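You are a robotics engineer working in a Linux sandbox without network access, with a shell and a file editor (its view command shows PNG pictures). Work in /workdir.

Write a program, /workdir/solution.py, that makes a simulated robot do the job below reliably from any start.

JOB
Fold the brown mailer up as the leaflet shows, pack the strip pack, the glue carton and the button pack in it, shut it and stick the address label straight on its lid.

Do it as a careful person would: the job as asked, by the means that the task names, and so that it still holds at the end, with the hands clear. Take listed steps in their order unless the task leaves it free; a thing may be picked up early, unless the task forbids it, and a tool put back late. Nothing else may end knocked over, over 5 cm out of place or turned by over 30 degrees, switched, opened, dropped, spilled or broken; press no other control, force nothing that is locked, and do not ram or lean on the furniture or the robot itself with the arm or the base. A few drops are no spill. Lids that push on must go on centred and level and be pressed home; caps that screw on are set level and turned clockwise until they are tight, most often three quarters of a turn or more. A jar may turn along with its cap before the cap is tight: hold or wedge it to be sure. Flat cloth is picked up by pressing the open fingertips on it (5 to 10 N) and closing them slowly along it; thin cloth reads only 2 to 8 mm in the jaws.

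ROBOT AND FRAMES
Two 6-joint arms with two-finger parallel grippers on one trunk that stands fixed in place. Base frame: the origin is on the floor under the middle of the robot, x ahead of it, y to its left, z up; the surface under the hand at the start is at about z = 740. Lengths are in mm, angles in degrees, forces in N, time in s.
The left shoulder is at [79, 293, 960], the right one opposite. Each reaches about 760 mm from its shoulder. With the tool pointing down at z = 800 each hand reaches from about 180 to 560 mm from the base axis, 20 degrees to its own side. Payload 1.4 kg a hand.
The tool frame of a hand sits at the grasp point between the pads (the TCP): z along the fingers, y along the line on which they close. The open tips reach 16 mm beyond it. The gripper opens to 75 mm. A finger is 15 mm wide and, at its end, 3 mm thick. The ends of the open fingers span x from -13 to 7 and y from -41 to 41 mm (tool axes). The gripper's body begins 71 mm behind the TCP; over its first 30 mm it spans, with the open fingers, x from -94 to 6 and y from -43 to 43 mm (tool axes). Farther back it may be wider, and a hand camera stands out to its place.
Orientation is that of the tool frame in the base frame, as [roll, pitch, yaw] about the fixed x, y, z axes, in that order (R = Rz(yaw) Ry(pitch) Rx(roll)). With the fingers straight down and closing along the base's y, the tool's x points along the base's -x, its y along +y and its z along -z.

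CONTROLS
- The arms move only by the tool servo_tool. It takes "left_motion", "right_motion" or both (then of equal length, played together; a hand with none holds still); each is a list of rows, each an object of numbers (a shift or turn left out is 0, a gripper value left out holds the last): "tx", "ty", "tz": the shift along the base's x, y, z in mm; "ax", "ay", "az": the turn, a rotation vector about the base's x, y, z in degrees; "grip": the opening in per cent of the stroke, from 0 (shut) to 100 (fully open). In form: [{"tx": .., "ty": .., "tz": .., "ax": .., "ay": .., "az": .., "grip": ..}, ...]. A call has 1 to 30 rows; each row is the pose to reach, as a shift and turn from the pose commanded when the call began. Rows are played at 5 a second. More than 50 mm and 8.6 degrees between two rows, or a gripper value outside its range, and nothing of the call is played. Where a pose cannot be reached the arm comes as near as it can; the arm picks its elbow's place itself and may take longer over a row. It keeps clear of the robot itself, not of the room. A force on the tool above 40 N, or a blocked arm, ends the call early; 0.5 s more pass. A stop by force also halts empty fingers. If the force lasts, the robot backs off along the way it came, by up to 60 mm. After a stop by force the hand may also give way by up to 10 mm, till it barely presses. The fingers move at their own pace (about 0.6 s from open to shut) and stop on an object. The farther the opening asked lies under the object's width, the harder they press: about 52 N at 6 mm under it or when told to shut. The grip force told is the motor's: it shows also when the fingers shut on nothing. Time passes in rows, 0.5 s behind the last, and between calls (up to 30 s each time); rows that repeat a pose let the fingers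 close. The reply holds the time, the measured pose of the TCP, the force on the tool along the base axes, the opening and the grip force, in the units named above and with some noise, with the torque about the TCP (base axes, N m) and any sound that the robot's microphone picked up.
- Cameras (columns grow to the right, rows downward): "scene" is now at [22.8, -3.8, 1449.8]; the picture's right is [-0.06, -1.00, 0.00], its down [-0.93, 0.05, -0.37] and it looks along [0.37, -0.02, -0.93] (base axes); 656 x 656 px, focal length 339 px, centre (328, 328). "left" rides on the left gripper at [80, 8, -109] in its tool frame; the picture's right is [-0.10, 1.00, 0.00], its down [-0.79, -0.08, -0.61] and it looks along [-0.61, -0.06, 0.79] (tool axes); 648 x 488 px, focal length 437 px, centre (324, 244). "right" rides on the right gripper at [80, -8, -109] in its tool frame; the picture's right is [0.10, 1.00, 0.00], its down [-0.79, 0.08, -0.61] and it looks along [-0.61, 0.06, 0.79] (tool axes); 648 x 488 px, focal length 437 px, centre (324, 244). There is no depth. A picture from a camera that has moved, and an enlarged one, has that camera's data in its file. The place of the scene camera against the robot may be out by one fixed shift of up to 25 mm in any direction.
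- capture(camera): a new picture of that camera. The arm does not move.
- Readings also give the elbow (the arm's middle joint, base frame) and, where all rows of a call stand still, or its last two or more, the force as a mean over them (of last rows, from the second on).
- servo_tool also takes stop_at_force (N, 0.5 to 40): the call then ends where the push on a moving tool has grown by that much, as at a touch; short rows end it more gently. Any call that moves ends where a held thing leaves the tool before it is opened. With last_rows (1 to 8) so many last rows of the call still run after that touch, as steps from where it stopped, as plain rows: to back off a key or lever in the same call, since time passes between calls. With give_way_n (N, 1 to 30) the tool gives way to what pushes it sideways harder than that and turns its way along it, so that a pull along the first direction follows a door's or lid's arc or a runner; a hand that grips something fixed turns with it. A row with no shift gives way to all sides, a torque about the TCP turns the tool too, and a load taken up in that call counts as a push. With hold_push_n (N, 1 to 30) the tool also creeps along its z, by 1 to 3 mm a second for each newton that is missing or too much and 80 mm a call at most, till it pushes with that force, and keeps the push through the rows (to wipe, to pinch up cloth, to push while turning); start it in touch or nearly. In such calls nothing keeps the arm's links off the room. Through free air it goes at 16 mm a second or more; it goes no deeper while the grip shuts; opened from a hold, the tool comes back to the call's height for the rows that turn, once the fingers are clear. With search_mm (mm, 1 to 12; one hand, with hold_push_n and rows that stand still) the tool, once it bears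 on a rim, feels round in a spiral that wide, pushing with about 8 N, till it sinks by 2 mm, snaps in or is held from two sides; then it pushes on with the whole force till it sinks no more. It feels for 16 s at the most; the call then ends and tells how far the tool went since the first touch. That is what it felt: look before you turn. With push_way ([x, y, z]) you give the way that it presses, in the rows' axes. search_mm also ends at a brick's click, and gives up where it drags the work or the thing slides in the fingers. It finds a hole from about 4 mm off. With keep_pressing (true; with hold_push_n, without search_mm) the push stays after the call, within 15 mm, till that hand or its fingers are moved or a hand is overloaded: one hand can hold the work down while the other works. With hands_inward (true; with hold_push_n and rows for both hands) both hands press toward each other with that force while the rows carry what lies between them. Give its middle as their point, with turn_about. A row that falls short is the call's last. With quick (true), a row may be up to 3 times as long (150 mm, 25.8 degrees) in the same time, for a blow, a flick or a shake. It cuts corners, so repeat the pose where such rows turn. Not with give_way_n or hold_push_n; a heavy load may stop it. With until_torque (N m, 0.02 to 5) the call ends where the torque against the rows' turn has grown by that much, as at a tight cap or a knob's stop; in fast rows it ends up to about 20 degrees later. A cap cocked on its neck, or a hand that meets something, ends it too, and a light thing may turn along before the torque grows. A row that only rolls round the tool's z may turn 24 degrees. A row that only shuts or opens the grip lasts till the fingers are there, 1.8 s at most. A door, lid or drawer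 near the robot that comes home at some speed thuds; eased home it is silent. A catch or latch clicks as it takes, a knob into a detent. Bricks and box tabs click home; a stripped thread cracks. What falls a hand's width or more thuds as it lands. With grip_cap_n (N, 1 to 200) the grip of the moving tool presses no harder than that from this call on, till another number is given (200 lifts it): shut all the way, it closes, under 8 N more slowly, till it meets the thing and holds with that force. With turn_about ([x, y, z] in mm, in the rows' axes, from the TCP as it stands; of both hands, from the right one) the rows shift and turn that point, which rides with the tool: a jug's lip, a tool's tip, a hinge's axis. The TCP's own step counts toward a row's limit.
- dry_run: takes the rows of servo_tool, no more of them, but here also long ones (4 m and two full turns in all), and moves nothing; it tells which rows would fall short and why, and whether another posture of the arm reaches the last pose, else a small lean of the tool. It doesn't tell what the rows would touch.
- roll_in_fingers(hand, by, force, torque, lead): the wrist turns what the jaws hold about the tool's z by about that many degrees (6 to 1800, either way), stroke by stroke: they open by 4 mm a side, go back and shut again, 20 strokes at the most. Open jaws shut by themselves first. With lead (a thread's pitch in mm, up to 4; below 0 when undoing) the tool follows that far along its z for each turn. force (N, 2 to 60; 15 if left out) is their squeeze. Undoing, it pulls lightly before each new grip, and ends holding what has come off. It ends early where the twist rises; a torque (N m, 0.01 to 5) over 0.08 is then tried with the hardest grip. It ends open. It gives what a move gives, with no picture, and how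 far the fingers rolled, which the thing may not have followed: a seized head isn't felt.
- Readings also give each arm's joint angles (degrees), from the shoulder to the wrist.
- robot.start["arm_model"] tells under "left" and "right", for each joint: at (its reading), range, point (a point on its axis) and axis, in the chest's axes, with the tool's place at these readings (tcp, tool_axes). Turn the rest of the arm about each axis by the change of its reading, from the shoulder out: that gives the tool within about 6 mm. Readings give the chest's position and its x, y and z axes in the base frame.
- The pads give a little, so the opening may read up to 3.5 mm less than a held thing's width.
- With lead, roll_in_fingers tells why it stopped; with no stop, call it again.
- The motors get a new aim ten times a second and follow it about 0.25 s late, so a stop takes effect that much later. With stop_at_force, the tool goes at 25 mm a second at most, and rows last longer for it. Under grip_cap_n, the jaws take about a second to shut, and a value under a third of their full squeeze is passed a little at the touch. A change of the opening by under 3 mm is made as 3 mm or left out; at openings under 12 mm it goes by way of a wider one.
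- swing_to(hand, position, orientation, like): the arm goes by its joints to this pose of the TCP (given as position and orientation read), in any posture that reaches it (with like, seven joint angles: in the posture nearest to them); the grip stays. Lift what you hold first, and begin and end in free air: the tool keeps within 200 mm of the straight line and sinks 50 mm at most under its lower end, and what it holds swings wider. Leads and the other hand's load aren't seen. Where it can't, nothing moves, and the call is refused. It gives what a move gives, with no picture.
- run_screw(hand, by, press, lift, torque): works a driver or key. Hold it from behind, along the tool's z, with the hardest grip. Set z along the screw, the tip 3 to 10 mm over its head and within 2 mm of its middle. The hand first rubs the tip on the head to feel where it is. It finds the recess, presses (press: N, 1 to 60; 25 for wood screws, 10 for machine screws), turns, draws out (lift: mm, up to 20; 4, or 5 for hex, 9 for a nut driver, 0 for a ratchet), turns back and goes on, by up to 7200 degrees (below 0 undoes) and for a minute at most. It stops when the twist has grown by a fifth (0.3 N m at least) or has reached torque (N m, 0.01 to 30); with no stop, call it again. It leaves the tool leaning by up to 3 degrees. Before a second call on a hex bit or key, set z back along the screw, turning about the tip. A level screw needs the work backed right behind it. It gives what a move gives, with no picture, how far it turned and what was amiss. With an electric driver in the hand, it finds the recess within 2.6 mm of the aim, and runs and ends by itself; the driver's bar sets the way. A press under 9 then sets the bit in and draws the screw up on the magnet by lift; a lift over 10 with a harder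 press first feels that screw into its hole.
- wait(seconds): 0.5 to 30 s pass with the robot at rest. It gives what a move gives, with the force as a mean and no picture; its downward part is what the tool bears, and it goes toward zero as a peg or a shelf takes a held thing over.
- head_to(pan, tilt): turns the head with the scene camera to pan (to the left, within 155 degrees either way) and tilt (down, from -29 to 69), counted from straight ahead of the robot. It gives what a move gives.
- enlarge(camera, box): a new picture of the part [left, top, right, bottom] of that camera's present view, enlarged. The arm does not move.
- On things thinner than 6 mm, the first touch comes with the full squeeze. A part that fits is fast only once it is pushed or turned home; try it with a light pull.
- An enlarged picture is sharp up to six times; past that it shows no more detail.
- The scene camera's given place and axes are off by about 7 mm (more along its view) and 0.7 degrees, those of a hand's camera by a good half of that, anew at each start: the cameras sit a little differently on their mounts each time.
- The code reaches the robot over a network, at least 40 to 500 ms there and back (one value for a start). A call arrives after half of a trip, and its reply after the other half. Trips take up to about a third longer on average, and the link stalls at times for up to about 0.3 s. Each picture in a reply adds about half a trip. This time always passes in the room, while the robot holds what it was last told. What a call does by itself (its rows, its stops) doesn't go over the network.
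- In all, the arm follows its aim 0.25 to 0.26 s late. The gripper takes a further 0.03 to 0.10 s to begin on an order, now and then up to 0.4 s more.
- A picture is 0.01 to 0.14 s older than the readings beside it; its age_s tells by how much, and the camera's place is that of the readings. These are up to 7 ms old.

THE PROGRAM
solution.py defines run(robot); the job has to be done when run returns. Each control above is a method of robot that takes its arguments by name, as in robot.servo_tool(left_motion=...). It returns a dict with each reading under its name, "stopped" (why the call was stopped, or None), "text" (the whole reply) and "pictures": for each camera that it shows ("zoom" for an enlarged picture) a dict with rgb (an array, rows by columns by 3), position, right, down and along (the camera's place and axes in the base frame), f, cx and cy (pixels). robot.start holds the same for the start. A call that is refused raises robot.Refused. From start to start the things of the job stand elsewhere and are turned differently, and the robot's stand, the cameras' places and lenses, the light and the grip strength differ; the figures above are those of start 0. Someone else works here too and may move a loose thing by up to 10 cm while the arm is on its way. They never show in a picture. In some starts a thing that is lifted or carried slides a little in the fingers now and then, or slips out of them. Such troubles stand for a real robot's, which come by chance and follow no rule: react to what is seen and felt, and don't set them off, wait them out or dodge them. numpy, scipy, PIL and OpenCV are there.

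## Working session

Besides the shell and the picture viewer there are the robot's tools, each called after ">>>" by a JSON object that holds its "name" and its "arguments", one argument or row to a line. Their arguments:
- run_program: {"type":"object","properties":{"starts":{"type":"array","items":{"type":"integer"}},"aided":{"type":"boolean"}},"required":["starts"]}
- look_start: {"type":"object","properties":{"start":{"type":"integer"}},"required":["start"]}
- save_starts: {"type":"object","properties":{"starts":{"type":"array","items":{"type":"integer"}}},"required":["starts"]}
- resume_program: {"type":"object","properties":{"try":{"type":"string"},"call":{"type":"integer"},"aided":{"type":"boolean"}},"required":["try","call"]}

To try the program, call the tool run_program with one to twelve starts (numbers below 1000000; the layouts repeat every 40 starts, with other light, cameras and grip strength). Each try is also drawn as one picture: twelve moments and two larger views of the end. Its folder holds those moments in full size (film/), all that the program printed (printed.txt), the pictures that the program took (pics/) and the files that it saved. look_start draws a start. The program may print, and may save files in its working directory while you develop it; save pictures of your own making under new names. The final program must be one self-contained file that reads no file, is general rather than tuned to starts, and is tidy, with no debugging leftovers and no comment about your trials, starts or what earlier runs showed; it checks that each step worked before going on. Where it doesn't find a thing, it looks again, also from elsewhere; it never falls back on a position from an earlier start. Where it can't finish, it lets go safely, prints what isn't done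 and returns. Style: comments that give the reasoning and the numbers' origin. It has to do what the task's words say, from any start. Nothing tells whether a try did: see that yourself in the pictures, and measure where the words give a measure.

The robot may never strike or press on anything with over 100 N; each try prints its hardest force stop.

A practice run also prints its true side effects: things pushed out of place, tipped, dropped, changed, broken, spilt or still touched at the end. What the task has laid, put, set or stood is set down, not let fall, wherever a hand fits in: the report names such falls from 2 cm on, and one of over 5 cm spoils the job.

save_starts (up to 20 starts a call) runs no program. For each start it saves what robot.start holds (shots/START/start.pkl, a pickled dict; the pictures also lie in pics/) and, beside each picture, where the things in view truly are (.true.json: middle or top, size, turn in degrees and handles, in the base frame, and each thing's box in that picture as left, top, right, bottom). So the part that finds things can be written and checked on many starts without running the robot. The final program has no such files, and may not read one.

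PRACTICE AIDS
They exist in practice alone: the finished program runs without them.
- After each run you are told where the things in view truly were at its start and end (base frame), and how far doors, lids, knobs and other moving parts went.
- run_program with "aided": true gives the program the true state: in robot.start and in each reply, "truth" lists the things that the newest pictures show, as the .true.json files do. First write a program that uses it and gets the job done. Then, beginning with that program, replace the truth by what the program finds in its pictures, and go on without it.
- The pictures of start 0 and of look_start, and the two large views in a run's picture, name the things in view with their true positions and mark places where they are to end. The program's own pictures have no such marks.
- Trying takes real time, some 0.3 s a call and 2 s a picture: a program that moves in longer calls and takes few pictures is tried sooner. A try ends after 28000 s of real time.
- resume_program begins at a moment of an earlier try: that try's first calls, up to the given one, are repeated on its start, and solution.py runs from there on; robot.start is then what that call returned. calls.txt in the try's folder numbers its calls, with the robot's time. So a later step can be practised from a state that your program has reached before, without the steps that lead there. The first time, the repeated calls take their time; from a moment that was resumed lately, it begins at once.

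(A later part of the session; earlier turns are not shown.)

```bash
cd /workdir; cat src/d_see.py
```

```text
# ---------------------------------------------------------------- pictures

def along_edges(outline, step):
    """Points along a convex outline and the outward normals there."""
    points, normals = [], []
    for a, b, normal in zip(outline, np.roll(outline, -1, 0), outward(outline)):
        count = int(norm(b - a) / step)
        points += [a + (b - a) * (k + 0.5) / count for k in range(count)]
        normals += [normal] * count
    return np.array(points), np.array(normals)


def cut_edges(name):
    """Points and normals along those edges of a panel that are no creases."""
    points, normals = along_edges(PANELS[name][3], 4)
    beyond = at_height(points + 2 * normals, 0)
    cut = np.all([slab_distance(np.eye(4), other, 0, beyond) > 0 for *_, other in PANELS.values()], 0)
    u, v = np.abs(points.T)
    cut &= (v > 13) | (name != 'front')                 # the thumb notch
    cut &= (v < 257) | (np.abs(u - 35.5) > 15)          # the tabs
    return at_height(points[cut], CARD), at_height(normals[cut], 0)


EDGES = {name: cut_edges(name) for name in PANELS}
RIM, RIM_NORMALS = (np.vstack(part) for part in zip(*EDGES.values()))


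class Picture:
    """What a camera saw, where that camera was, and which pixels the arms leave clear."""

    def __init__(self, shot, side=None):
        self.camera = side
        self.rgb = cv2.GaussianBlur(shot['rgb'].astype('f'), (0, 0), 0.7)
        self.brown = self.rgb @ np.float32([1.15, 0, -1])
        self.clear = np.ones_like(self.brown)
        self.focal, self.centre = shot['f'], np.array([shot['cx'], shot['cy']])
        axes = np.array([shot['right'], shot['down'], shot['along']]).T
        self.given = self.pose = frame(shot['position'], turn(turn_vector(axes)))

    def project(self, points, pose=None):
        local = carry(inv(self.pose if pose is None else pose), points)
        return local[..., :2] / np.maximum(local[..., 2:], 1) * self.focal + self.centre

    def hide(self, centres, radii):
        depths = carry(inv(self.pose), centres)[:, 2]
        for pixel, depth, radius in zip(self.project(centres), depths, radii):
            if depth > 1.5 * radius:
                # A ball looks larger toward the rim of a wide picture.
                slant = np.hypot(1, norm(pixel - self.centre) / self.focal)
                cv2.circle(self.clear, pixel.astype(int).tolist(),
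                           int(min(slant, 2) * radius * self.focal / depth), 0, -1)

    @staticmethod
    def read(image, pixels):
        """The image between its pixels; 0 outside it."""
        places = np.clip(np.atleast_3d(pixels.T).T - 0.5, -9, 9999).astype('f')
        values = cv2.remap(image, places, None, cv2.INTER_LINEAR)
        return values.reshape(*pixels.shape[:-1], *image.shape[2:])

    def from_above(self, image, z):
        """The image as a map over GRID, right for what lies at this height."""
        return self.read(image, self.project(at_height(GRID, z)))

    def behind(self, points):
        """The places on the table that these points hide."""
        rays = points - self.pose[:3, 3]
        return points + rays * (TABLE - points[..., 2:]) / rays[..., 2:]

    def steps(self, image, points, normals, reach):
        """Where the image falls most steeply across each edge point, within reach pixels:
        those pixels, the directions across the edge, and the steepness."""
        pixels = self.project(points)
        across = self.project(points + np.cross(normals, (0, 0, 1))) - pixels
        across = across[:, ::-1] * [1, -1] / (norm(across, axis=1)[:, None] + 1e-9)
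        across *= np.sign(np.sum(across * (self.project(points + normals) - pixels), 1))[:, None]
        offsets = np.arange(-reach - 1, reach + 1.1, 0.5)
        lines = pixels[:, None] + offsets[:, None] * across[:, None]
        values, clear = self.read(image, lines), self.read(self.clear, lines) > 0.99
        fall = (values[:, :-2] - values[:, 2:]) * (clear[:, :-2] & clear[:, 2:])
        before, here, after = fall[:, :-2], fall[:, 1:-1], fall[:, 2:]
        # Of two clear steps the nearer one is taken.
        worth = np.minimum(here, 0.6 * np.percentile(here.max(1), 90)) * (1 - 0.3 * np.abs(offsets[2:-2]) / reach)
        pick = np.arange(len(points)), np.argmax(worth * (here >= np.maximum(before, after)), 1)
        fine = (after - before)[pick] / np.maximum(2 * (2 * here - before - after)[pick], 1e-3)
        return (pixels + (offsets[2:-2][pick[1]] + np.clip(fine, -1, 1) / 2)[:, None] * across, across,
                here[pick] * clear[:, len(offsets) // 2])


def match(score, outlines, yaws, near=None, reach=np.inf, ring=16):
    """The pose on the table at which the outlines cover most of a map's score and have least of
    it round them, and the mean score by which they do."""
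    half = int((max(norm(outline, axis=1).max() for outline in outlines) + ring) / CELL) + 2
    allowed = near is None or norm(GRID - near[:2, 3], axis=2) < reach
    best = (-np.inf, None)
    for yaw in yaws:
        stamp = np.zeros((2 * half + 1,) * 2, 'f')
        for outline in outlines:
            corners = outline @ turn((0, 0, yaw))[:2, :2].T / CELL + half
            cv2.fillConvexPoly(stamp, np.round(8 * corners[:, ::-1]).astype('i4'), 1, shift=3)
        stamp = 2 * stamp - cv2.dilate(stamp, np.ones((2 * int(ring / CELL) + 1,) * 2))
        fit = cv2.filter2D(score.astype('f'), -1, stamp, borderType=cv2.BORDER_CONSTANT)
        fit = np.where(allowed, fit / np.abs(stamp).sum(), -1)
        if fit.max() > best[0]:
            best = (fit.max(), flat(*GRID[np.unravel_index(fit.argmax(), fit.shape)], yaw))
    return best[::-1]


def find_blank(picture, near=None):
    """The flat blank's pose to some millimetres, as this picture has it."""
    brown, clear = (picture.from_above(image, TABLE + CARD) for image in (picture.brown, picture.clear))
    card = np.percentile(picture.brown, 98)
    score = np.clip(4 * brown / card - 2, -1, 1) * clear
    outlines = [outline for *_, outline in PANELS.values()]
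    if near is None:
        near = match(score, outlines, range(0, 360, 6))[0]
    return match(score, outlines, yaw_of(near) + np.arange(-10, 11, 2), near, 80)[0]


def align(picture, box):
    """Move the picture's camera until the flat blank's edges lie where it shows them. Returns the
    weights of that pose's six errors, or None if the edges do not fit."""
    start = picture.pose = box @ inv(find_blank(picture, box)) @ picture.pose
    points, normals, change = carry(box, RIM), RIM_NORMALS @ box[:3, :3].T, np.zeros(6)
    for reach in (30, 20, 12, 6, 4, 3):
        pixels, across, steep = picture.steps(picture.brown, points, normals, reach)
        seen = steep > 0.25 * np.percentile(steep, 95)
        if seen.sum() < 60:
            return None

        def misses(change):
            off = picture.project(points[seen], nudged(start, change)) - pixels[seen]
            return np.r_[np.sum(off * across[seen], 1), change * np.repeat([0.01, 0.03], 3) * reach]

        fit = least_squares(misses, change, loss='cauchy', f_scale=reach / 5)
        change, picture.pose = fit.x, nudged(start, fit.x)
    if np.sum(np.abs(fit.fun) < 1) < 0.7 * picture.read(picture.clear, picture.project(points)).sum():
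        return None
    # However sharp the picture, the arm's model holds only to 0.5 mm and 0.1 degrees.
    spread = inv(fit.jac.T @ fit.jac) + np.diag(np.repeat([0.3, 0.01], 3))
    return np.linalg.cholesky(inv(spread)).T


def footprint(pose, outline):
    return slab_distance(pose, outline, 0, at_height(GRID, pose[2, 3])) < CELL / 2


# ---------------------------------------------------------------- looking round, calibration

BOARD, BOARD_TOP = rectangle(150, 230), TABLE + 9
LABEL, FEEDER, FEEDER_TOP = rectangle(100, 62), rectangle(120, 118), TABLE + 75
# Expected sizes of an arm's errors: joint offsets, sag, the foot's and the camera's shift and turn.
ERROR_SIZES = np.array([[3] * 6, [0.5] * 6, [12, 12, 12, 1, 1, 1], [3, 3, 3, 0.5, 0.5, 0.5]])


class Eyes(Rig):

    def picture(self, side=None, around=None):
        """A hand camera's picture, or the scene camera's, enlarged round the given points."""
        if side:
            arm = self.arms[side]
            picture = Picture(self.robot.capture(camera=arm.name)['pictures'][arm.name], side)
            picture.pose = arm.camera(arm.joints(self.reading), picture.given)
        elif around is None:
            picture = self.overview = Picture(self.robot.capture(camera='scene')['pictures']['scene'])
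            picture.pose = picture.given @ self.scene_error
        else:
            pixels, size = self.overview.project(around), self.overview.brown.shape[::-1]
            low, high = np.clip([pixels.min(0), pixels.max(0)], 0, size).astype(int).tolist()
            picture = Picture(self.robot.enlarge(camera='scene', box=low + high)['pictures']['zoom'])
            picture.pose = picture.given @ self.scene_error
        plate = [(x, y, 862) for x, y in ((165, 420), (165, -420), (60, -420), (60, 420))]
        if not side:
            cv2.fillConvexPoly(picture.clear, picture.project(plate).astype('i4'), 0)
        for s, arm in self.arms.items():
            (centres,), radii = arm.balls(arm.joints(self.reading), self.reading[arm.name + '_finger_gap'])
            near = (radii < 15) | (s != side)
            picture.hide(centres[near], radii[near] * 1.15 + 3)
        return picture

    def step_aside(self, *sides):
        """Out of the scene camera's view of board and feeder."""
        for side in sides:
            self.travel(side, mirrored(side, tool((250, 580, TABLE + 200), (0, 0, -1), (-1, 0, 0))), 60)

    def survey(self):
        """Find the flat blank, and map what the hands and the mailer must keep clear of."""
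        self.step_aside(LEFT, RIGHT)
        for tilt in (62, 54, 68):
            self.robot.head_to(pan=0, tilt=tilt)
            self.box = find_blank(self.picture())
            picture = self.picture(around=carry(self.box, RIM * 1.12))
            self.box = find_blank(picture, self.box)
            weights = align(picture, self.box)
            if weights is not None and self.map_obstacles():
                return inv(self.box) @ picture.pose, weights, picture.given
        raise Failed('the mailer, the board or the label was not found')

    def map_obstacles(self):
        picture = self.overview
        clear = picture.from_above(picture.clear, TABLE) > 0.99
        colour = picture.from_above(picture.rgb, TABLE)
        mailer = np.any([footprint(self.box, outline) for *_, outline in PANELS.values()], 0)
        # The card serves as the measure of brightness and colour cast.
        card = self.cards[None] = np.median(colour[mailer & clear], 0)
        beside = clear & (distance_transform_edt(~mailer) > 2)
        # What stands upright is drawn out away from the camera, so the leaflet and the wall are
        # the pale patches that reach the map's far end, and their near rim is their foot.
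        patches = label_patches(beside & (colour[..., 2] > 0.9 * card[2]))[0]
        self.keep_clear('leaflet', binary_fill_holes(np.isin(patches, patches[-1]) & (patches > 0)), TABLE + 400)
        beside &= self.obstacles['leaflet'][0] > 8
        light = np.clip(6 * (picture.rgb / card).mean(2) - 2.7, -1, 1)
        self.board, board_fit = match(np.where(beside, picture.from_above(light, BOARD_TOP), -1),
                                      [BOARD], range(0, 180, 4))
        self.keep_clear('board', footprint(self.board, BOARD), BOARD_TOP + 17)
        return board_fit > 0.65 and self.find_label(picture)

    def find_label(self, picture):
        """Look for the label on its feeder, anywhere but on the mailer, the board or the leaflet."""
        white = cv2.morphologyEx(picture.rgb[..., 2] / self.cards[None][2], cv2.MORPH_CLOSE, np.ones((5, 5)))
        white = picture.from_above(np.clip(3 * white - 3, -1, 1), FEEDER_TOP)
        beside = ((picture.from_above(picture.clear, TABLE) > 0.99) & (self.obstacles['leaflet'][0] > 8)
                  & (self.obstacles['board'][0] > 20) & ~footprint(self.box, rectangle(2 * FLOOR_U, 2 * FLOOR_V)))
        beside = on_map(beside, picture.behind(at_height(GRID, FEEDER_TOP)))
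        label, fit = match(np.where(beside, white, -1), [LABEL], range(-90, 90, 4))
        if fit > 0.65:
            self.note_label(raised(label, FEEDER_TOP - TABLE))
        return fit > 0.65

    def note_label(self, pose):
        """It hangs over the feeder's near edge."""
        self.label = pose
        self.keep_clear('feeder', footprint(pose @ frame((33, 0, 0)), FEEDER) | footprint(pose, LABEL), FEEDER_TOP)

    def viewpoints(self, side, count):
        """Postures, as unlike each other as can be, from which the hand's camera sees the blank."""
        arm, dice = self.arms[side], np.random.default_rng(0)
        picture = Picture(self.robot.start['pictures'][arm.name])
        mount = inv(arm.nominal(arm.joints(self.robot.start))[0][0]) @ picture.given
        rim, poses = carry(self.box, RIM), []
        while len(poses) < 600:
            sideways, forward, bearing, distance = dice.uniform((-10, -5, 0, 260), (55, 45, 360, 360))
            pose = mirrored(side, tool((0, 0, 0), lean(sideways, forward), (cos(bearing), sin(bearing), 0)))
            camera = pose @ mount
            # The fingers fill the lower half of the picture.
            pose = frame(rim[dice.integers(len(rim))] - carry(camera, (0, -distance / 4, distance))) @ pose
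            inside = np.abs(picture.project(rim, pose @ mount) / picture.centre - (1, 0.5)) < (0.85, 0.4)
            if camera[2, 2] < -0.75 and inside.all(1).sum() > 120:
                poses.append(pose)
        postures, miss = arm.solve(poses)
        good = (miss < 1) & (np.min(list(self.room(side, postures, 75).values()), 0) > 50)
        postures = postures[good & np.all((postures > arm.limits[0] + 8) & (postures < arm.limits[1] - 8), 1)]
        chosen = [np.argmin(norm(postures - postures.mean(0), axis=1))]
        while len(chosen) < count:
            apart = norm((postures[:, None] - postures[chosen]) / postures.std(0), axis=2)
            chosen.append(np.argmax(apart.min(1)))
        return postures[chosen]

    def calibrate(self, scene):
        """The hands stand up to 30 mm and 6 degrees from where they are read. Each camera's pose
        over the flat blank is measured in many postures, and the arms' errors are fitted to it."""
        box, views = self.box, {LEFT: [], RIGHT: []}
        for side, arm in self.arms.items():
            postures, colours = list(self.viewpoints(side, 10)), []
            while postures:
                q = postures.pop(np.argmin(norm(postures - arm.aim, axis=1)))
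                self.travel(side, arm.true(q)[0][0], 75)
                self.stay(side, rows=1)
                picture = self.picture(side)
                weights = align(picture, box)
                if weights is not None:
                    card = picture.project(carry(box, RIM - 15 * RIM_NORMALS))
                    colours += list(picture.read(picture.rgb, card)[picture.read(picture.clear, card) > 0.99])
                    views[side].append((inv(box) @ picture.pose, weights, picture.given, arm.joints(self.reading)))
            if len(views[side]) < 6:
                raise Failed(f'the {arm.name} camera did not find the flat mailer')
            self.cards[side] = np.median(colours, 0)
            self.step_aside(side)
        return self.fit_errors(box, scene, views)

    def fit_errors(self, box, scene, views):
        def off(place, camera, view):
            error = inv(place @ view[0]) @ camera
            return view[1] @ np.r_[error[:3, 3], turn_vector(error[:3, :3])]

        def misses(x):
            place = box @ flat(*x[:3], 0)
            wrong = inv(scene[2]) @ place @ scene[0]
            parts = [wrong[:3, 3] / 16, turn_vector(wrong[:3, :3]) / 0.7, x[3:]]
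            for (side, arm), error in zip(self.arms.items(), x[3:].reshape(2, 4, 6) * ERROR_SIZES):
                *_, given, q = zip(*views[side])
                cameras = arm.camera(np.array(q), np.array(given), error)
                parts += [off(place, camera, view) for camera, view in zip(cameras, views[side])]
            return np.concatenate(parts)

        fit = least_squares(misses, np.zeros(51), loss='soft_l1', f_scale=2, ftol=1e-3)
        fit = least_squares(misses, fit.x, loss='cauchy', f_scale=3, ftol=1e-4)
        for arm, error in zip(self.arms.values(), fit.x[3:].reshape(2, 4, 6) * ERROR_SIZES):
            arm.error = error
        self.box = box @ flat(*fit.x[:3], 0)
        self.scene_error = inv(scene[2]) @ self.box @ scene[0]
        return fit.fun[54:]
```

```bash
cd /workdir; cat src/e_fold.py
```

```text
# ---------------------------------------------------------------- folding

def pad(point, fingers, camera, gap, push):
    """Tool pose with the end of that finger at `point` whose inner face looks along `push`."""
    across = tool((0, 0, 0), fingers, camera)[:3, 1]
    return tool(point, fingers, camera, (2, -np.sign(across @ push) * gap / 2, TIP))


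def ramp(x, *knots):
    """Piecewise linear in x through the (x, y) knots."""
    return np.interp(x, *zip(*knots))


class Folder(Eyes):

    locked = ()     # the sides whose tabs have clicked home

    def on_box(self, side, pose):
        return self.box @ mirrored(side, pose)

    def stroke(self, side, poses, gap=None, force=(0, 0, 0)):
        """Follow poses and forces that are written for the left hand in the mailer's frame."""
        force = np.array(force) * [1, side, 1] @ self.box[:3, :3].T
        self.follow(side, [self.on_box(side, pose) for pose in poses], gap, force)

    def push(self, side, poses, ways, load, most, gap=None, extra=(0, 0, 0), rows=4):
        """A stroke against a crease. The arm is so soft that a newton holds it back by up to 8 mm,
        so the load along `ways` is learnt from the lag every few rows and made up for."""
        arm, ways = self.arms[side], np.array(ways, float)
        extra, gaps = np.broadcast_to(extra, ways.shape), np.broadcast_to(gap, len(ways))
        for part in np.array_split(np.arange(len(poses)), np.ceil(len(poses) / rows)):
            self.stroke(side, [poses[k] for k in part], gaps[part], load * ways[part] + extra[part])
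            way = self.box[:3, :3] @ (ways[part[-1]] * [1, side, 1])
            lag = (carry(self.pose(side), (0, 0, TIP)) - carry(self.actual(side), (0, 0, TIP))) @ way
            load = np.clip(load + 0.8 * lag / arm.give(way), 0, most); tell(self,'load %.1f'%load,side)
        return load

    def slide(self, side, goal, step=5, gap=None, force=(0, 0, 0)):
        force = np.array(force) * [1, side, 1] @ self.box[:3, :3].T
        self.line(side, self.on_box(side, goal), step, gap, force)

    def reach(self, side, goal, gap):
        self.travel(side, self.on_box(side, goal), gap)

    def hold(self, side, u, v, fingers, camera=TO_ROBOT, force=20, gap=0, above=25):
        """Press the card on the table with the fingertips."""
        spot = tool((u, v, CARD), fingers, camera)
        self.reach(side, raised(spot, above), gap)
        self.slide(side, spot, 8)
        self.bear_down(side, force)
        self.angles['tilt'] = 0

    def hold_floor(self, side):
        self.hold(side, -25, 40, lean(15, 16), TO_ROBOT, 18, above=70); tell(self,'hold',side)

    def let_go(self, side, height=70):
        self.stay(side, rows=1)
        self.line(side, raised(self.pose(side), height), 14)

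    def crease_back(self, s, sideways):
        """No finger gets under the flat lid. So the back wall is held down and the blank's front
        edge is rubbed up with a pad: the crease keeps some 15 degrees, and the lid stands off."""
        radius, gap = FLOOR_U + 139, 60

        # The pad turns with the card. It must not twist on it, or it works its way off the edge.
        def at(a, out=0, up=0):
            point = (FLOOR_U - radius * cos(a) - out, 55, radius * sin(a) + up)
            return pad(point, lean(sideways, 6 - 0.6 * a), OUTWARD, gap, (1, 0, 0))

        self.hold(-s, 108, 35, lean(30, 10), (-0.3, 1, 0), 21); tell(self,'hold',-s)
        self.reach(s, at(0, 10, 25), gap)
        self.slide(s, at(0, 8), 6)
        self.stay(s, force=(0, 0, -4))
        # The push is aimed at the holder, lest the blank turn.
        self.stroke(s, [at(0, 0, -1)] * 3, force=[(push, -0.3 * push, -4) for push in (3, 6, 9)]); tell(self,'push',s)
        arc = span(0, 45, 1.5)[1:]
        for arc in np.array_split(arc,5): self.stroke(s, [at(a) for a in arc], force=[
            9 * np.array([cos(a), -0.3, -sin(a)]) + min(a / 8, 1.5) * np.array([sin(a), 0, cos(a)]) for a in arc]); tell(self,'up',s)
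        arc = span(45, 20, 3)
        self.stroke(s, [at(a) for a in arc], force=[(3 * cos(a), 0, -3 * sin(a)) for a in arc])
        self.slide(s, at(20, 15), 8); tell(self,'off')
        self.slide(s, raised(at(20, 15), 30), 10)
        self.let_go(-s)
        self.angles.update(back=15, tilt=15)

    def fork(self, back, twist, front=0, drop=0, gap=60):
        """The open hand with one finger under the wing; it rolls with the lid."""
        slope = ramp(back + front, (13, 25), (50, 15), (90, 5), (120, 0), (140, -15))
        t = ramp(back + front, (20, twist[0]), (90, twist[1]))
        fingers = (sin(t) * cos(slope), -cos(t) * cos(slope), -sin(slope))
        return (crease('front', -front) @ crease('back', back) @ crease('lid', self.angles.get('lid', 0))
                @ pad((205, 112, -drop), fingers, TO_ROBOT, gap, (0, 0, 1)))

    def fork_way(self, twist):
        """Poses beside the wing, level with the gap under it, and in that gap."""
        back = self.angles['back']
        under = self.fork(back, twist, drop=min(138 * sin(back) - 4, 25))
        beside = frame(-70 * under[:3, 2] * (1, 1, 0)) @ under
        return raised(beside, 40), beside, under

    def fork_in(self, s, twist):
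        above, beside, under = self.fork_way(twist)
        self.reach(s, above, 60)
        self.slide(s, beside, 10)
        self.slide(s, under, 8); tell(self,'under',s)

    def crease_front(self, s, twist, held):
        """The same for the front wall: it is held down while the blank is lifted by a wing."""
        back = self.angles['back']
        self.hold(-s, -98, held, lean(10, 3), (-0.3, 1, 0), 22, above=75); tell(self,'hold',-s)
        self.fork_in(s, twist)
        arc = span(0, 72, 3)
        # The back crease gives by some 12 degrees under the load.
        self.stroke(s, [self.fork(back + min(a, 12), twist, a) for a in arc], force=[(-sin(a), 0, cos(a)) for a in arc]); tell(self,'tip',s)
        self.stroke(s, [self.fork(back + max(a - 48, 0) / 2, twist, a, max(0, 38 - a)) for a in span(72, 24, 4)]); tell(self,'down',s)
        # The lid sinks on to the finger as the holder leaves.
        self.slide(s, backed(self.fork(back, twist, 24, 14), 70), 12); tell(self,'out',s)
        self.let_go(-s, 110); tell(self,'free',s)
        self.angles.update(front=32, tilt=back)

    def raise_lid(self, s, twist, held=0, forward=4):
        """Card springs back by four tenths, so the back wall is laid right over. One hand lifts it
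        while the floor is held down, then pinches the wing so that the other hand can come behind
        the lid and press it on."""
        def behind(a, out=0, drop=0):
            point = carry(crease('back', a), (160, 85 + out, -drop))
            return tool(point, lean(ramp(a, (100, 55), (150, 25)), forward), TO_ROBOT, (7, 0, TIP))

        self.hold(-s, -35, held, lean(10, 12), (-0.3, 1, 0), 22, above=75); tell(self,'hold',-s)
        self.fork_in(s, twist)
        arc = span(self.angles['back'], 98, 4)
        self.stroke(s, [self.fork(a, twist) for a in arc], force=[(-1.5 * sin(a), 0, 1.5 * cos(a)) for a in arc]); tell(self,'up',s)
        gaps = [48, 36, 24, 12, 0, 0]
        self.stroke(s, [self.fork(98, twist, gap=max(gap, CARD)) for gap in gaps], gaps); tell(self,'pinched %.1f'%self.gap(s),s)
        self.angles['back'] = 98
        self.let_go(-s)
        self.expect(self.gap(s) > 1, 'the wing is not between the fingers')
        self.reach(-s, behind(140, 110, 30), 0)
        self.stroke(s, [self.fork(a, twist, gap=CARD) for a in span(98, 140, 3)], force=(0, 0, -3)); tell(self,'up',s)
        self.angles['back'] = 135
        self.slide(-s, behind(140, 0, 30), 12)
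        self.slide(-s, behind(140), 6, force=(0, 0, -3)); tell(self,'taken',-s)
        self.stay(s, gap=30, rows=3)
        self.slide(s, backed(self.fork(140, twist, drop=13, gap=30), 75), 12); tell(self,'out',s)
        self.stroke(-s, [behind(a) for a in span(140, 176, 4)], force=(0, 0, -3))
        self.stay(-s, force=(0, 0, -8), rows=10); tell(self,'flat',-s)
        self.stroke(-s, [behind(a) for a in span(172, 78, 5)])
        self.angles['back'] = 85
        self.slide(-s, behind(78, 85), 15); tell(self,'out')

    def fold_front(self, s, held, v):
        """The wall's edge rides on a pad until the wall is steeper than the finger; from there
        the fingertip pushes on its face."""
        def at(a, out=0):
            forward = ramp(a, (50, 8), (110, 20))
            down = max(a, 90 - forward)
            edge = carry(crease('front', a), (-139, v, 0))
            point = edge + min(17, edge[2] - 3) * np.array([cos(down), 0, -sin(down)]) - (out, 0, 0)
            return pad(point, lean(ramp(a, (30, 10), (110, 38)), forward), OUTWARD, gap(a), (1, 0, 0))

        def gap(a):
            return ramp(a, (30, 55), (60, 30))

        def way(a):
            """The force for one newton across the wall; friction cannot lift steeply."""
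            aim = max(a + 5, 62)
            return np.array([sin(aim), -0.3 * sin(aim), cos(aim)]) / cos(aim - a)

        first = self.angles['front']
        self.hold(-s, *held, lean(26, 10), (0.1, 1, 0), 19, above=75); tell(self,'hold',-s)
        self.reach(s, raised(at(first, 14), 30), gap(first))
        self.slide(s, at(first, 14), 6)
        self.stroke(s, [at(first)] * 2, force=[1.5 * way(first), 3 * way(first)]); tell(self,'push',s)
        arc = np.r_[span(first, 156, 4), [156] * 4]
        self.push(s, [at(a) for a in arc], [way(a) for a in arc], 3.5, 9, [gap(a) for a in arc])
        self.stroke(s, [at(a) for a in span(150, 72, 6)]); tell(self,'back',s)
        self.angles['front'] = 82
        self.line(s, raised(self.pose(s), 45))
        self.let_go(-s); tell(self,'free')

    def fold_ear(self, s, wall):
        name, end = (wall + ' ear', LEFT), 1 if wall == 'back' else -1
        self.hold_floor(-s)
        standing = crease(wall, self.angles[wall])

        def way(e):
            return (standing @ crease(name, e))[:3, 2]

        def behind(e, out=0):
            point = carry(standing @ crease(name, e), (end * (FLOOR_U + 28), 150, -5 - out))
            if wall == 'back':
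                fingers = lean(ramp(e, (0, 45), (90, 30), (150, 12)), ramp(e, (20, 10), (90, 24), (150, 38)))
                camera = (-1, -ramp(e, (0, 0.2), (70, 1.2), (140, 3)), 0)
            else:
                fingers = lean(ramp(e, (0, 5), (90, 18)), 12)
                camera = (-1, -ramp(e, (0, 2.6), (90, 2), (150, 1.2)), 0)
            return tool(point, fingers, camera)

        first = self.angles.get((name[0], s), 0) - 4
        self.reach(s, backed(behind(first, 22 if wall == 'back' else 14), 60), 0); tell(self,'before',s)
        self.slide(s, behind(first, 22 if wall == 'back' else 14), 10); tell(self,'behind %d'%first,s)
        self.slide(s, behind(first), 10)
        arc = np.r_[span(first, 162, 8), [162] * 3]
        self.push(s, [behind(e) for e in arc], [way(e) for e in arc], 0.8, 3.5)
        self.stroke(s, [behind(e) for e in span(150, 66, 10)]); tell(self,'back',s)
        self.angles[name[0], s] = 85
        self.slide(s, backed(behind(66, 5), 70), 14); tell(self,'out',s)
        self.let_go(-s)

    def straighten_back(self, s):
        """A wall that leans out lifts its ears into the way of the roll. The front wall is held
        upright; the back wall is pushed there, and the crease's friction keeps it so."""
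        def behind(a, out=0):
            return tool(carry(crease('back', a), (FLOOR_U + 150, 142, -8 - out)), lean(52, 24), TO_ROBOT)

        first = self.angles['back'] - 5
        self.reach(s, backed(behind(first, 15), 45), 0); tell(self,'before',s)
        self.slide(s, behind(first, 15), 13)
        arc = np.r_[span(first, 98, 4), [98] * 2]
        self.push(s, [behind(a) for a in arc], [crease('back', a)[:3, 2] for a in arc], 0.8, 2)
        self.slide(s, behind(80, 8), 8); tell(self,'back',s)
        self.slide(s, backed(behind(80, 12), 55), 14); tell(self,'out',s)
        self.angles['back'] = 88

    def front_grip(self, angle, v, sideways):
        return crease('front', angle) @ tool((-FLOOR_U - 45, v, CARD / 2), (cos(sideways), -sin(sideways), 0), OUTWARD)

    def take_front(self, s, how):
        """Pinch the front wall and set it upright."""
        grip = self.front_grip(self.angles['front'], *how)
        self.reach(s, raised(backed(grip, 20), 35), 40)
        self.slide(s, grip, 12)
        self.squeeze(s, 200); tell(self,'gripped %.1f'%self.gap(s),s)
        self.expect(1 < self.gap(s) < 4.5, 'the front wall is not between the fingers')
        self.slide(s, self.front_grip(89, *how), force=(0, 0, -3))
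        self.angles['front'] = 88

    def go_by_holder(self):
        """The front wall goes where the hand that pinches it truly is."""
        meant, actual = (carry(inv(self.box) @ pose, (2, 0, TIP + 45))
                         for pose in (self.pose(self.holder[0]), self.actual(self.holder[0])))
        self.box = self.box @ frame(((actual - meant)[0], 0, 0))

    def push_ears(self, s):
        """An ear that stands out would catch on the rising side wall: both are pushed in."""
        def at(v):
            return tool((0, v, 40), lean(48, 6), OUTWARD)

        self.reach(s, raised(at(142), 50), 62)
        self.slide(s, at(142), 12)
        self.slide(s, at(90), 9, force=(0, -1.2, 0)); tell(self,'ears',s)
        self.slide(s, at(130), 12)
        self.slide(s, raised(at(140), 50), 14); tell(self,'off',s)
        self.angles.update({('front ear', s): 87, ('back ear', s): 87})

    def raise_side(self, s, how, forward):
        """The other hand tips the box back, so that a finger gets under the side's three panels.
        They are raised until the walls stop them. A push across their end then breaks the first
        crease of the narrow top, which must give before the second or the tabs miss their slots."""
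        side, top = ('outer', LEFT), ('top', LEFT)

        def gap(a):
            return ramp(a, (100, 40), (150, 56))

        def at(a):
            outer, steep = min(a, 90), min(a + 30, 85)
            edge = carry(crease(side, outer) @ crease(top, a - outer), (-42, 258, 0))
            # The nearer to the top's two creases the push, the more surely the first one gives.
            depth = ramp(a, (30, 21), (60, 28), (90, 42))
            point = edge - depth * np.array([0, cos(max(a, steep)), sin(max(a, steep))])
            return pad(point, lean(90 - steep, ramp(a, (12, forward), (70, 22))), TO_ROBOT, gap(a), (0, -1, 0))

        def tipped(a):
            return crease('back', -a) @ self.front_grip(89 - 0.6 * a, *how)

        # A fingertip that touched the table on its way in would jam there.
        under = raised(at(12), -3)
        self.stay(-s)
        self.angles['tilt'] = 21
        self.stroke(-s, [tipped(a) for a in span(3, 21, 3)]); tell(self,'tipped',-s)
        self.settle(-s); tell(self,'settled',-s)
        self.reach(s, frame((0, 36, 35)) @ under, gap(12))
        self.slide(s, frame((0, 36, 0)) @ under, 10); tell(self,'beside',s)
        self.slide(s, under, 8); tell(self,'under',s)
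        self.stroke(-s, [tipped(a) for a in span(18, 0, 3)], force=(0, 0, -3))
        self.bear_down(-s, 16); tell(self,'down',-s)
        self.go_by_holder()
        self.angles['tilt'] = 0
        for arc, load, most in ((span(12, 92, 5), 1.0, 3), (span(97, 157, 5), 3.8, 5.2)):
            self.push(s, [at(a) for a in arc], [(0, -sin(a), cos(a)) for a in arc], load, most, [gap(a) for a in arc])
        eased = crease(side, -50) @ at(122)
        self.stroke(s, [blend(at(157), eased, share) for share in np.linspace(0, 1, 10)], gap(122)); tell(self,'eased',s)
        self.slide(s, backed(eased, 62), 14); tell(self,'off',s)
        self.angles.update({('outer', s): 38, ('top', s): 32})

    def astride(self, v, z, gap, forward=38, sideways=0):
        """The hand over a side wall, its inner fingertip at v and z."""
        return pad((ramp(forward, (22, -5), (38, 18)), v, z), lean(sideways, forward), TO_ROBOT, gap, (0, 1, 0))

    def roll(self, s):
        """The inner finger takes the inner wall round and down, keeping well away from its end;
        then the jaws close on both walls low down, which draws the tabs over the floor."""
        # v and z of the inner fingertip, gap, forward and sideways lean, force along v and z
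        way = np.array([(195, 84, 30, 22, 20, 0, 0), (160, 92, 55, 22, 20, -1, 0),
                        (122, 102, 75, 22, 15, -2, 0), (92, 106, 75, 22, 5, -2, -1.5),
                        (70, 97, 75, 22, 0, -2, -3), (60, 77, 75, 22, 0, -1.2, -3.5),
                        (62, 56, 75, 24, 0, 0, -3.5), (72, 38, 68, 30, 0, 1, -3.5),
                        (78, 21, 50, 36, 0, 0.5, -3), (86, 15, 30, 38, 0, 0.3, -2), (98, 14, 14, 38, 0, 0, -1.5)])
        self.reach(s, raised(self.astride(*way[0, :5]), 50), 30)
        self.slide(s, self.astride(*way[0, :5]), 10); tell(self,'beside',s)
        rows = np.vstack([np.linspace(a, b, 5)[1:] for a, b in zip(way, way[1:])])
        for part in np.array_split(rows, 5):
            self.stroke(s, [self.astride(*row[:5]) for row in part], part[:, 2],
                        np.c_[0 * part[:, 0], part[:, 5:]]); tell(self,'v%d z%d'%tuple(part[-1,:2]),s)

    def seat(self, s):
        """The tabs are over their slots when the jaws read 8.9 to 9.8 mm, but the pads' friction holds
        them up. So the palm presses on the wall's ridge, and the jaws open while it does."""
        heard = self.clicks
        for grip in (24, 200, 15, 35):
            if self.clicks == heard:
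                self.stay(s, rows=1)
                self.squeeze(s, grip, 5); tell(self,'gap %.1f %.0fN'%(self.gap(s),self.reading[self.arms[s].name+'_grasp_force']),s)
                self.stay(s, gap=[0] * 4 + [14] * 4, force=[(0, 0, -min(8 * row, 25)) for row in range(1, 9)], rows=8); tell(self,'pressed',s)
        self.stay(s, rows=1)
        # An inner wall that has not locked springs back and could hook the finger.
        gap = 30 if self.clicks > heard else 75
        if self.clicks > heard:
            self.locked = (*self.locked, s)
        self.stay(s, gap=gap, rows=3); tell(self,'open',s)
        self.slide(s, raised(self.astride(105 - gap / 2, 14, gap), 80), 10); tell(self,'out',s)
        self.angles.update({('outer', s): 90, ('top', s): 81, ('inner', s): 99})

    def fold_side(self, s, how, forward):
        self.take_front(-s, how)
        self.bear_down(-s, 16)
        self.go_by_holder()
        if self.angles.get(('outer', s), 0) < 25:
            self.push_ears(s)
            self.raise_side(s, how, forward)
            self.look(('outer', s), ('top', s), ('inner', s))
            self.expect(self.angles['outer', s] > 25, 'the side wall has not risen')
        if not self.locked:
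            self.straighten_back(s)
        self.roll(s)
        # A front wall that is held too far in would wedge the inner wall.
        self.leave_wall(-s)
        self.seat(s)

    def take_wall(self, s, how):
        forward, u = how
        grip = tool((u, 105, 45), lean(0, forward), TO_ROBOT)
        self.reach(s, raised(backed(grip, 20), 35), 34)
        self.slide(s, grip, 12)
        self.squeeze(s, 200); tell(self,'gripped %.1f'%self.gap(s),s)
        self.expect(6 < self.gap(s) < 12, 'the side wall is not between the fingers')

    def leave_wall(self, s):
        self.stay(s, rows=1)
        self.stay(s, gap=34, rows=2)
        self.line(s, raised(backed(self.pose(s), 20), 35), 14)

    def lid_frame(self, angle=None):
        return crease('back', self.angles['back']) @ crease('lid', self.angles.get('lid', 0) if angle is None else angle)

    def fold_tuck(self, s, slant=55, camera=-1, first=15):
        def pinch(angle):
            grip = tool((300, 50, CARD / 2), (-sin(slant), -cos(slant), 0), (camera, 0, 0))
            return self.lid_frame() @ crease('tuck', angle) @ grip

        # The wrist cannot point straight down so high up: the hand comes already tilted.
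        start = frame(pinch(0)[:3, 3], pinch(first)[:3, :3])
        self.reach(s, backed(start, 60), 50)
        self.slide(s, start, 12)
        self.stroke(s, [blend(start, pinch(first), k / 5) for k in range(1, 6)], [40, 28, 16, 0, 0])
        self.squeeze(s, 200, 2); tell(self,'pinched %.1f'%self.gap(s),s)
        for part in np.array_split(span(first, 84, 5)[1:], 2):
            self.stroke(s, [pinch(t) for t in part], force=(2.5, 0, 0)); tell(self,'t%d'%part[-1],s)
        self.stroke(s, [pinch(t) for t in span(78, 42, 7)]); tell(self,'eased',s)
        self.angles['tuck'] = 42
        self.stay(s, gap=36, rows=2)
        self.slide(s, backed(pinch(42), 60), 14); tell(self,'off',s)

    def fold_wing(self, s, slant=18, camera=-1):
        lid = self.lid_frame()
        self.take_wall(-s, (35, -30))
        self.bear_down(-s, 18)

        def at(v, ahead, gap):
            return lid @ pad((203, v, CARD + ahead), (-sin(slant), -cos(slant), 0), (camera, 0, 0), gap, (0, 0, -1))

        def swung(e):
            return at(97.6 + 50 * cos(e) + 3 * sin(e), 50 * sin(e) - ramp(e, (0, 8), (90, 0)), gap(e))

        def gap(e):
            return ramp(e, (20, 10), (85, 75), (120, 70), (135, 48))

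        self.reach(s, backed(at(148, -22, 10), 55), 10)
        self.slide(s, at(148, -22, 10), 12); tell(self,'behind',s)
        arc = span(0, 135, 7)
        ways = [lid[:3, :3] @ (0, -sin(e), cos(e)) for e in arc]
        self.push(s, [swung(e) for e in arc], ways, 1.5, 5, [gap(e) for e in arc])
        gaps = [40, 31, 22, 14, 6]
        self.stroke(s, [at(v, g - 6, g) for v, g in zip((64, 62, 61, 60, 60), gaps)], gaps[:-1] + [0], (0, -1.5, 0))
        self.squeeze(s, 200); tell(self,'gap %.1f'%self.gap(s),s)
        self.stay(s, rows=10)
        self.stroke(s, [at(v, n, g) for v, n, g in ((62, 20, 34), (68, 42, 60), (82, 54, 72), (105, 54, 72))], [34, 60, 72, 72]); tell(self,'opened',s)
        self.angles['wing', s] = 95
        self.slide(s, backed(at(110, 54, 72), 40), 14); tell(self,'off',s)
        self.leave_wall(-s)

    def shut(self, s, v=25):
        def front_tip(lid, tuck, forward, gap):
            point = carry(self.lid_frame(lid) @ crease('tuck', tuck), (269.1 + 43, v, 0))
            return pad(point, lean(12, forward), OUTWARD, gap, (1, 0, 0))

        def rear_tip(lid, forward, gap):
            return pad(carry(self.lid_frame(lid), (269.1 - 26, v, 0)), lean(12, forward), OUTWARD, gap, (-1, 0, 0))

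        lid, tuck = self.angles.get('lid', 0), self.angles['tuck']
        # Lid's and flap's angles, the hand's lean, the gap, the push along u and z.
        way = np.array([(lid, tuck, 20, 68, 0, -1), (9, 65, 16, 68, 0.4, -2.8), (13, 88, 10, 64, 1.6, -4.5),
                        (17, 114, 5, 54, 1.6, -4.5), (22, 114, 5, 39, 1.2, -4), (42, 114, 25, 39, 0.8, -2.5),
                        (65, 114, 46, 39, 0.8, -2)])
        self.reach(s, raised(front_tip(*way[0, :4]), 35), way[0, 3])
        self.slide(s, front_tip(*way[0, :4]), 8)
        for a, b in zip(way, way[1:]):
            rows = np.linspace(a, b, 7)[1:]
            self.stroke(s, [front_tip(*row[:4]) for row in rows], rows[:, 3], np.insert(rows[:, 4:], 1, 0, 1)); tell(self,'lid %d %d'%tuple(b[:2]),s)
        rows = np.linspace((66, 46, 39), (70, 12, 66), 8)[1:]
        self.stroke(s, [rear_tip(*row) for row in rows], rows[:, 2], (0.5, 0, -3)); tell(self,'opened',s)
        self.stroke(s, [rear_tip(a, 12, 66) for a in span(73, 90, 3)], force=(0, 0, -4)); tell(self,'down',s)
        for f in (6,10): self.stay(s, force=(0, 0, -f), rows=4); tell(self,'pressed',s)
        self.stay(s, rows=1)
        self.line(s, raised(self.pose(s), 50), 10); tell(self,'off',s)
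        self.angles.update(lid=91, tuck=88)
```

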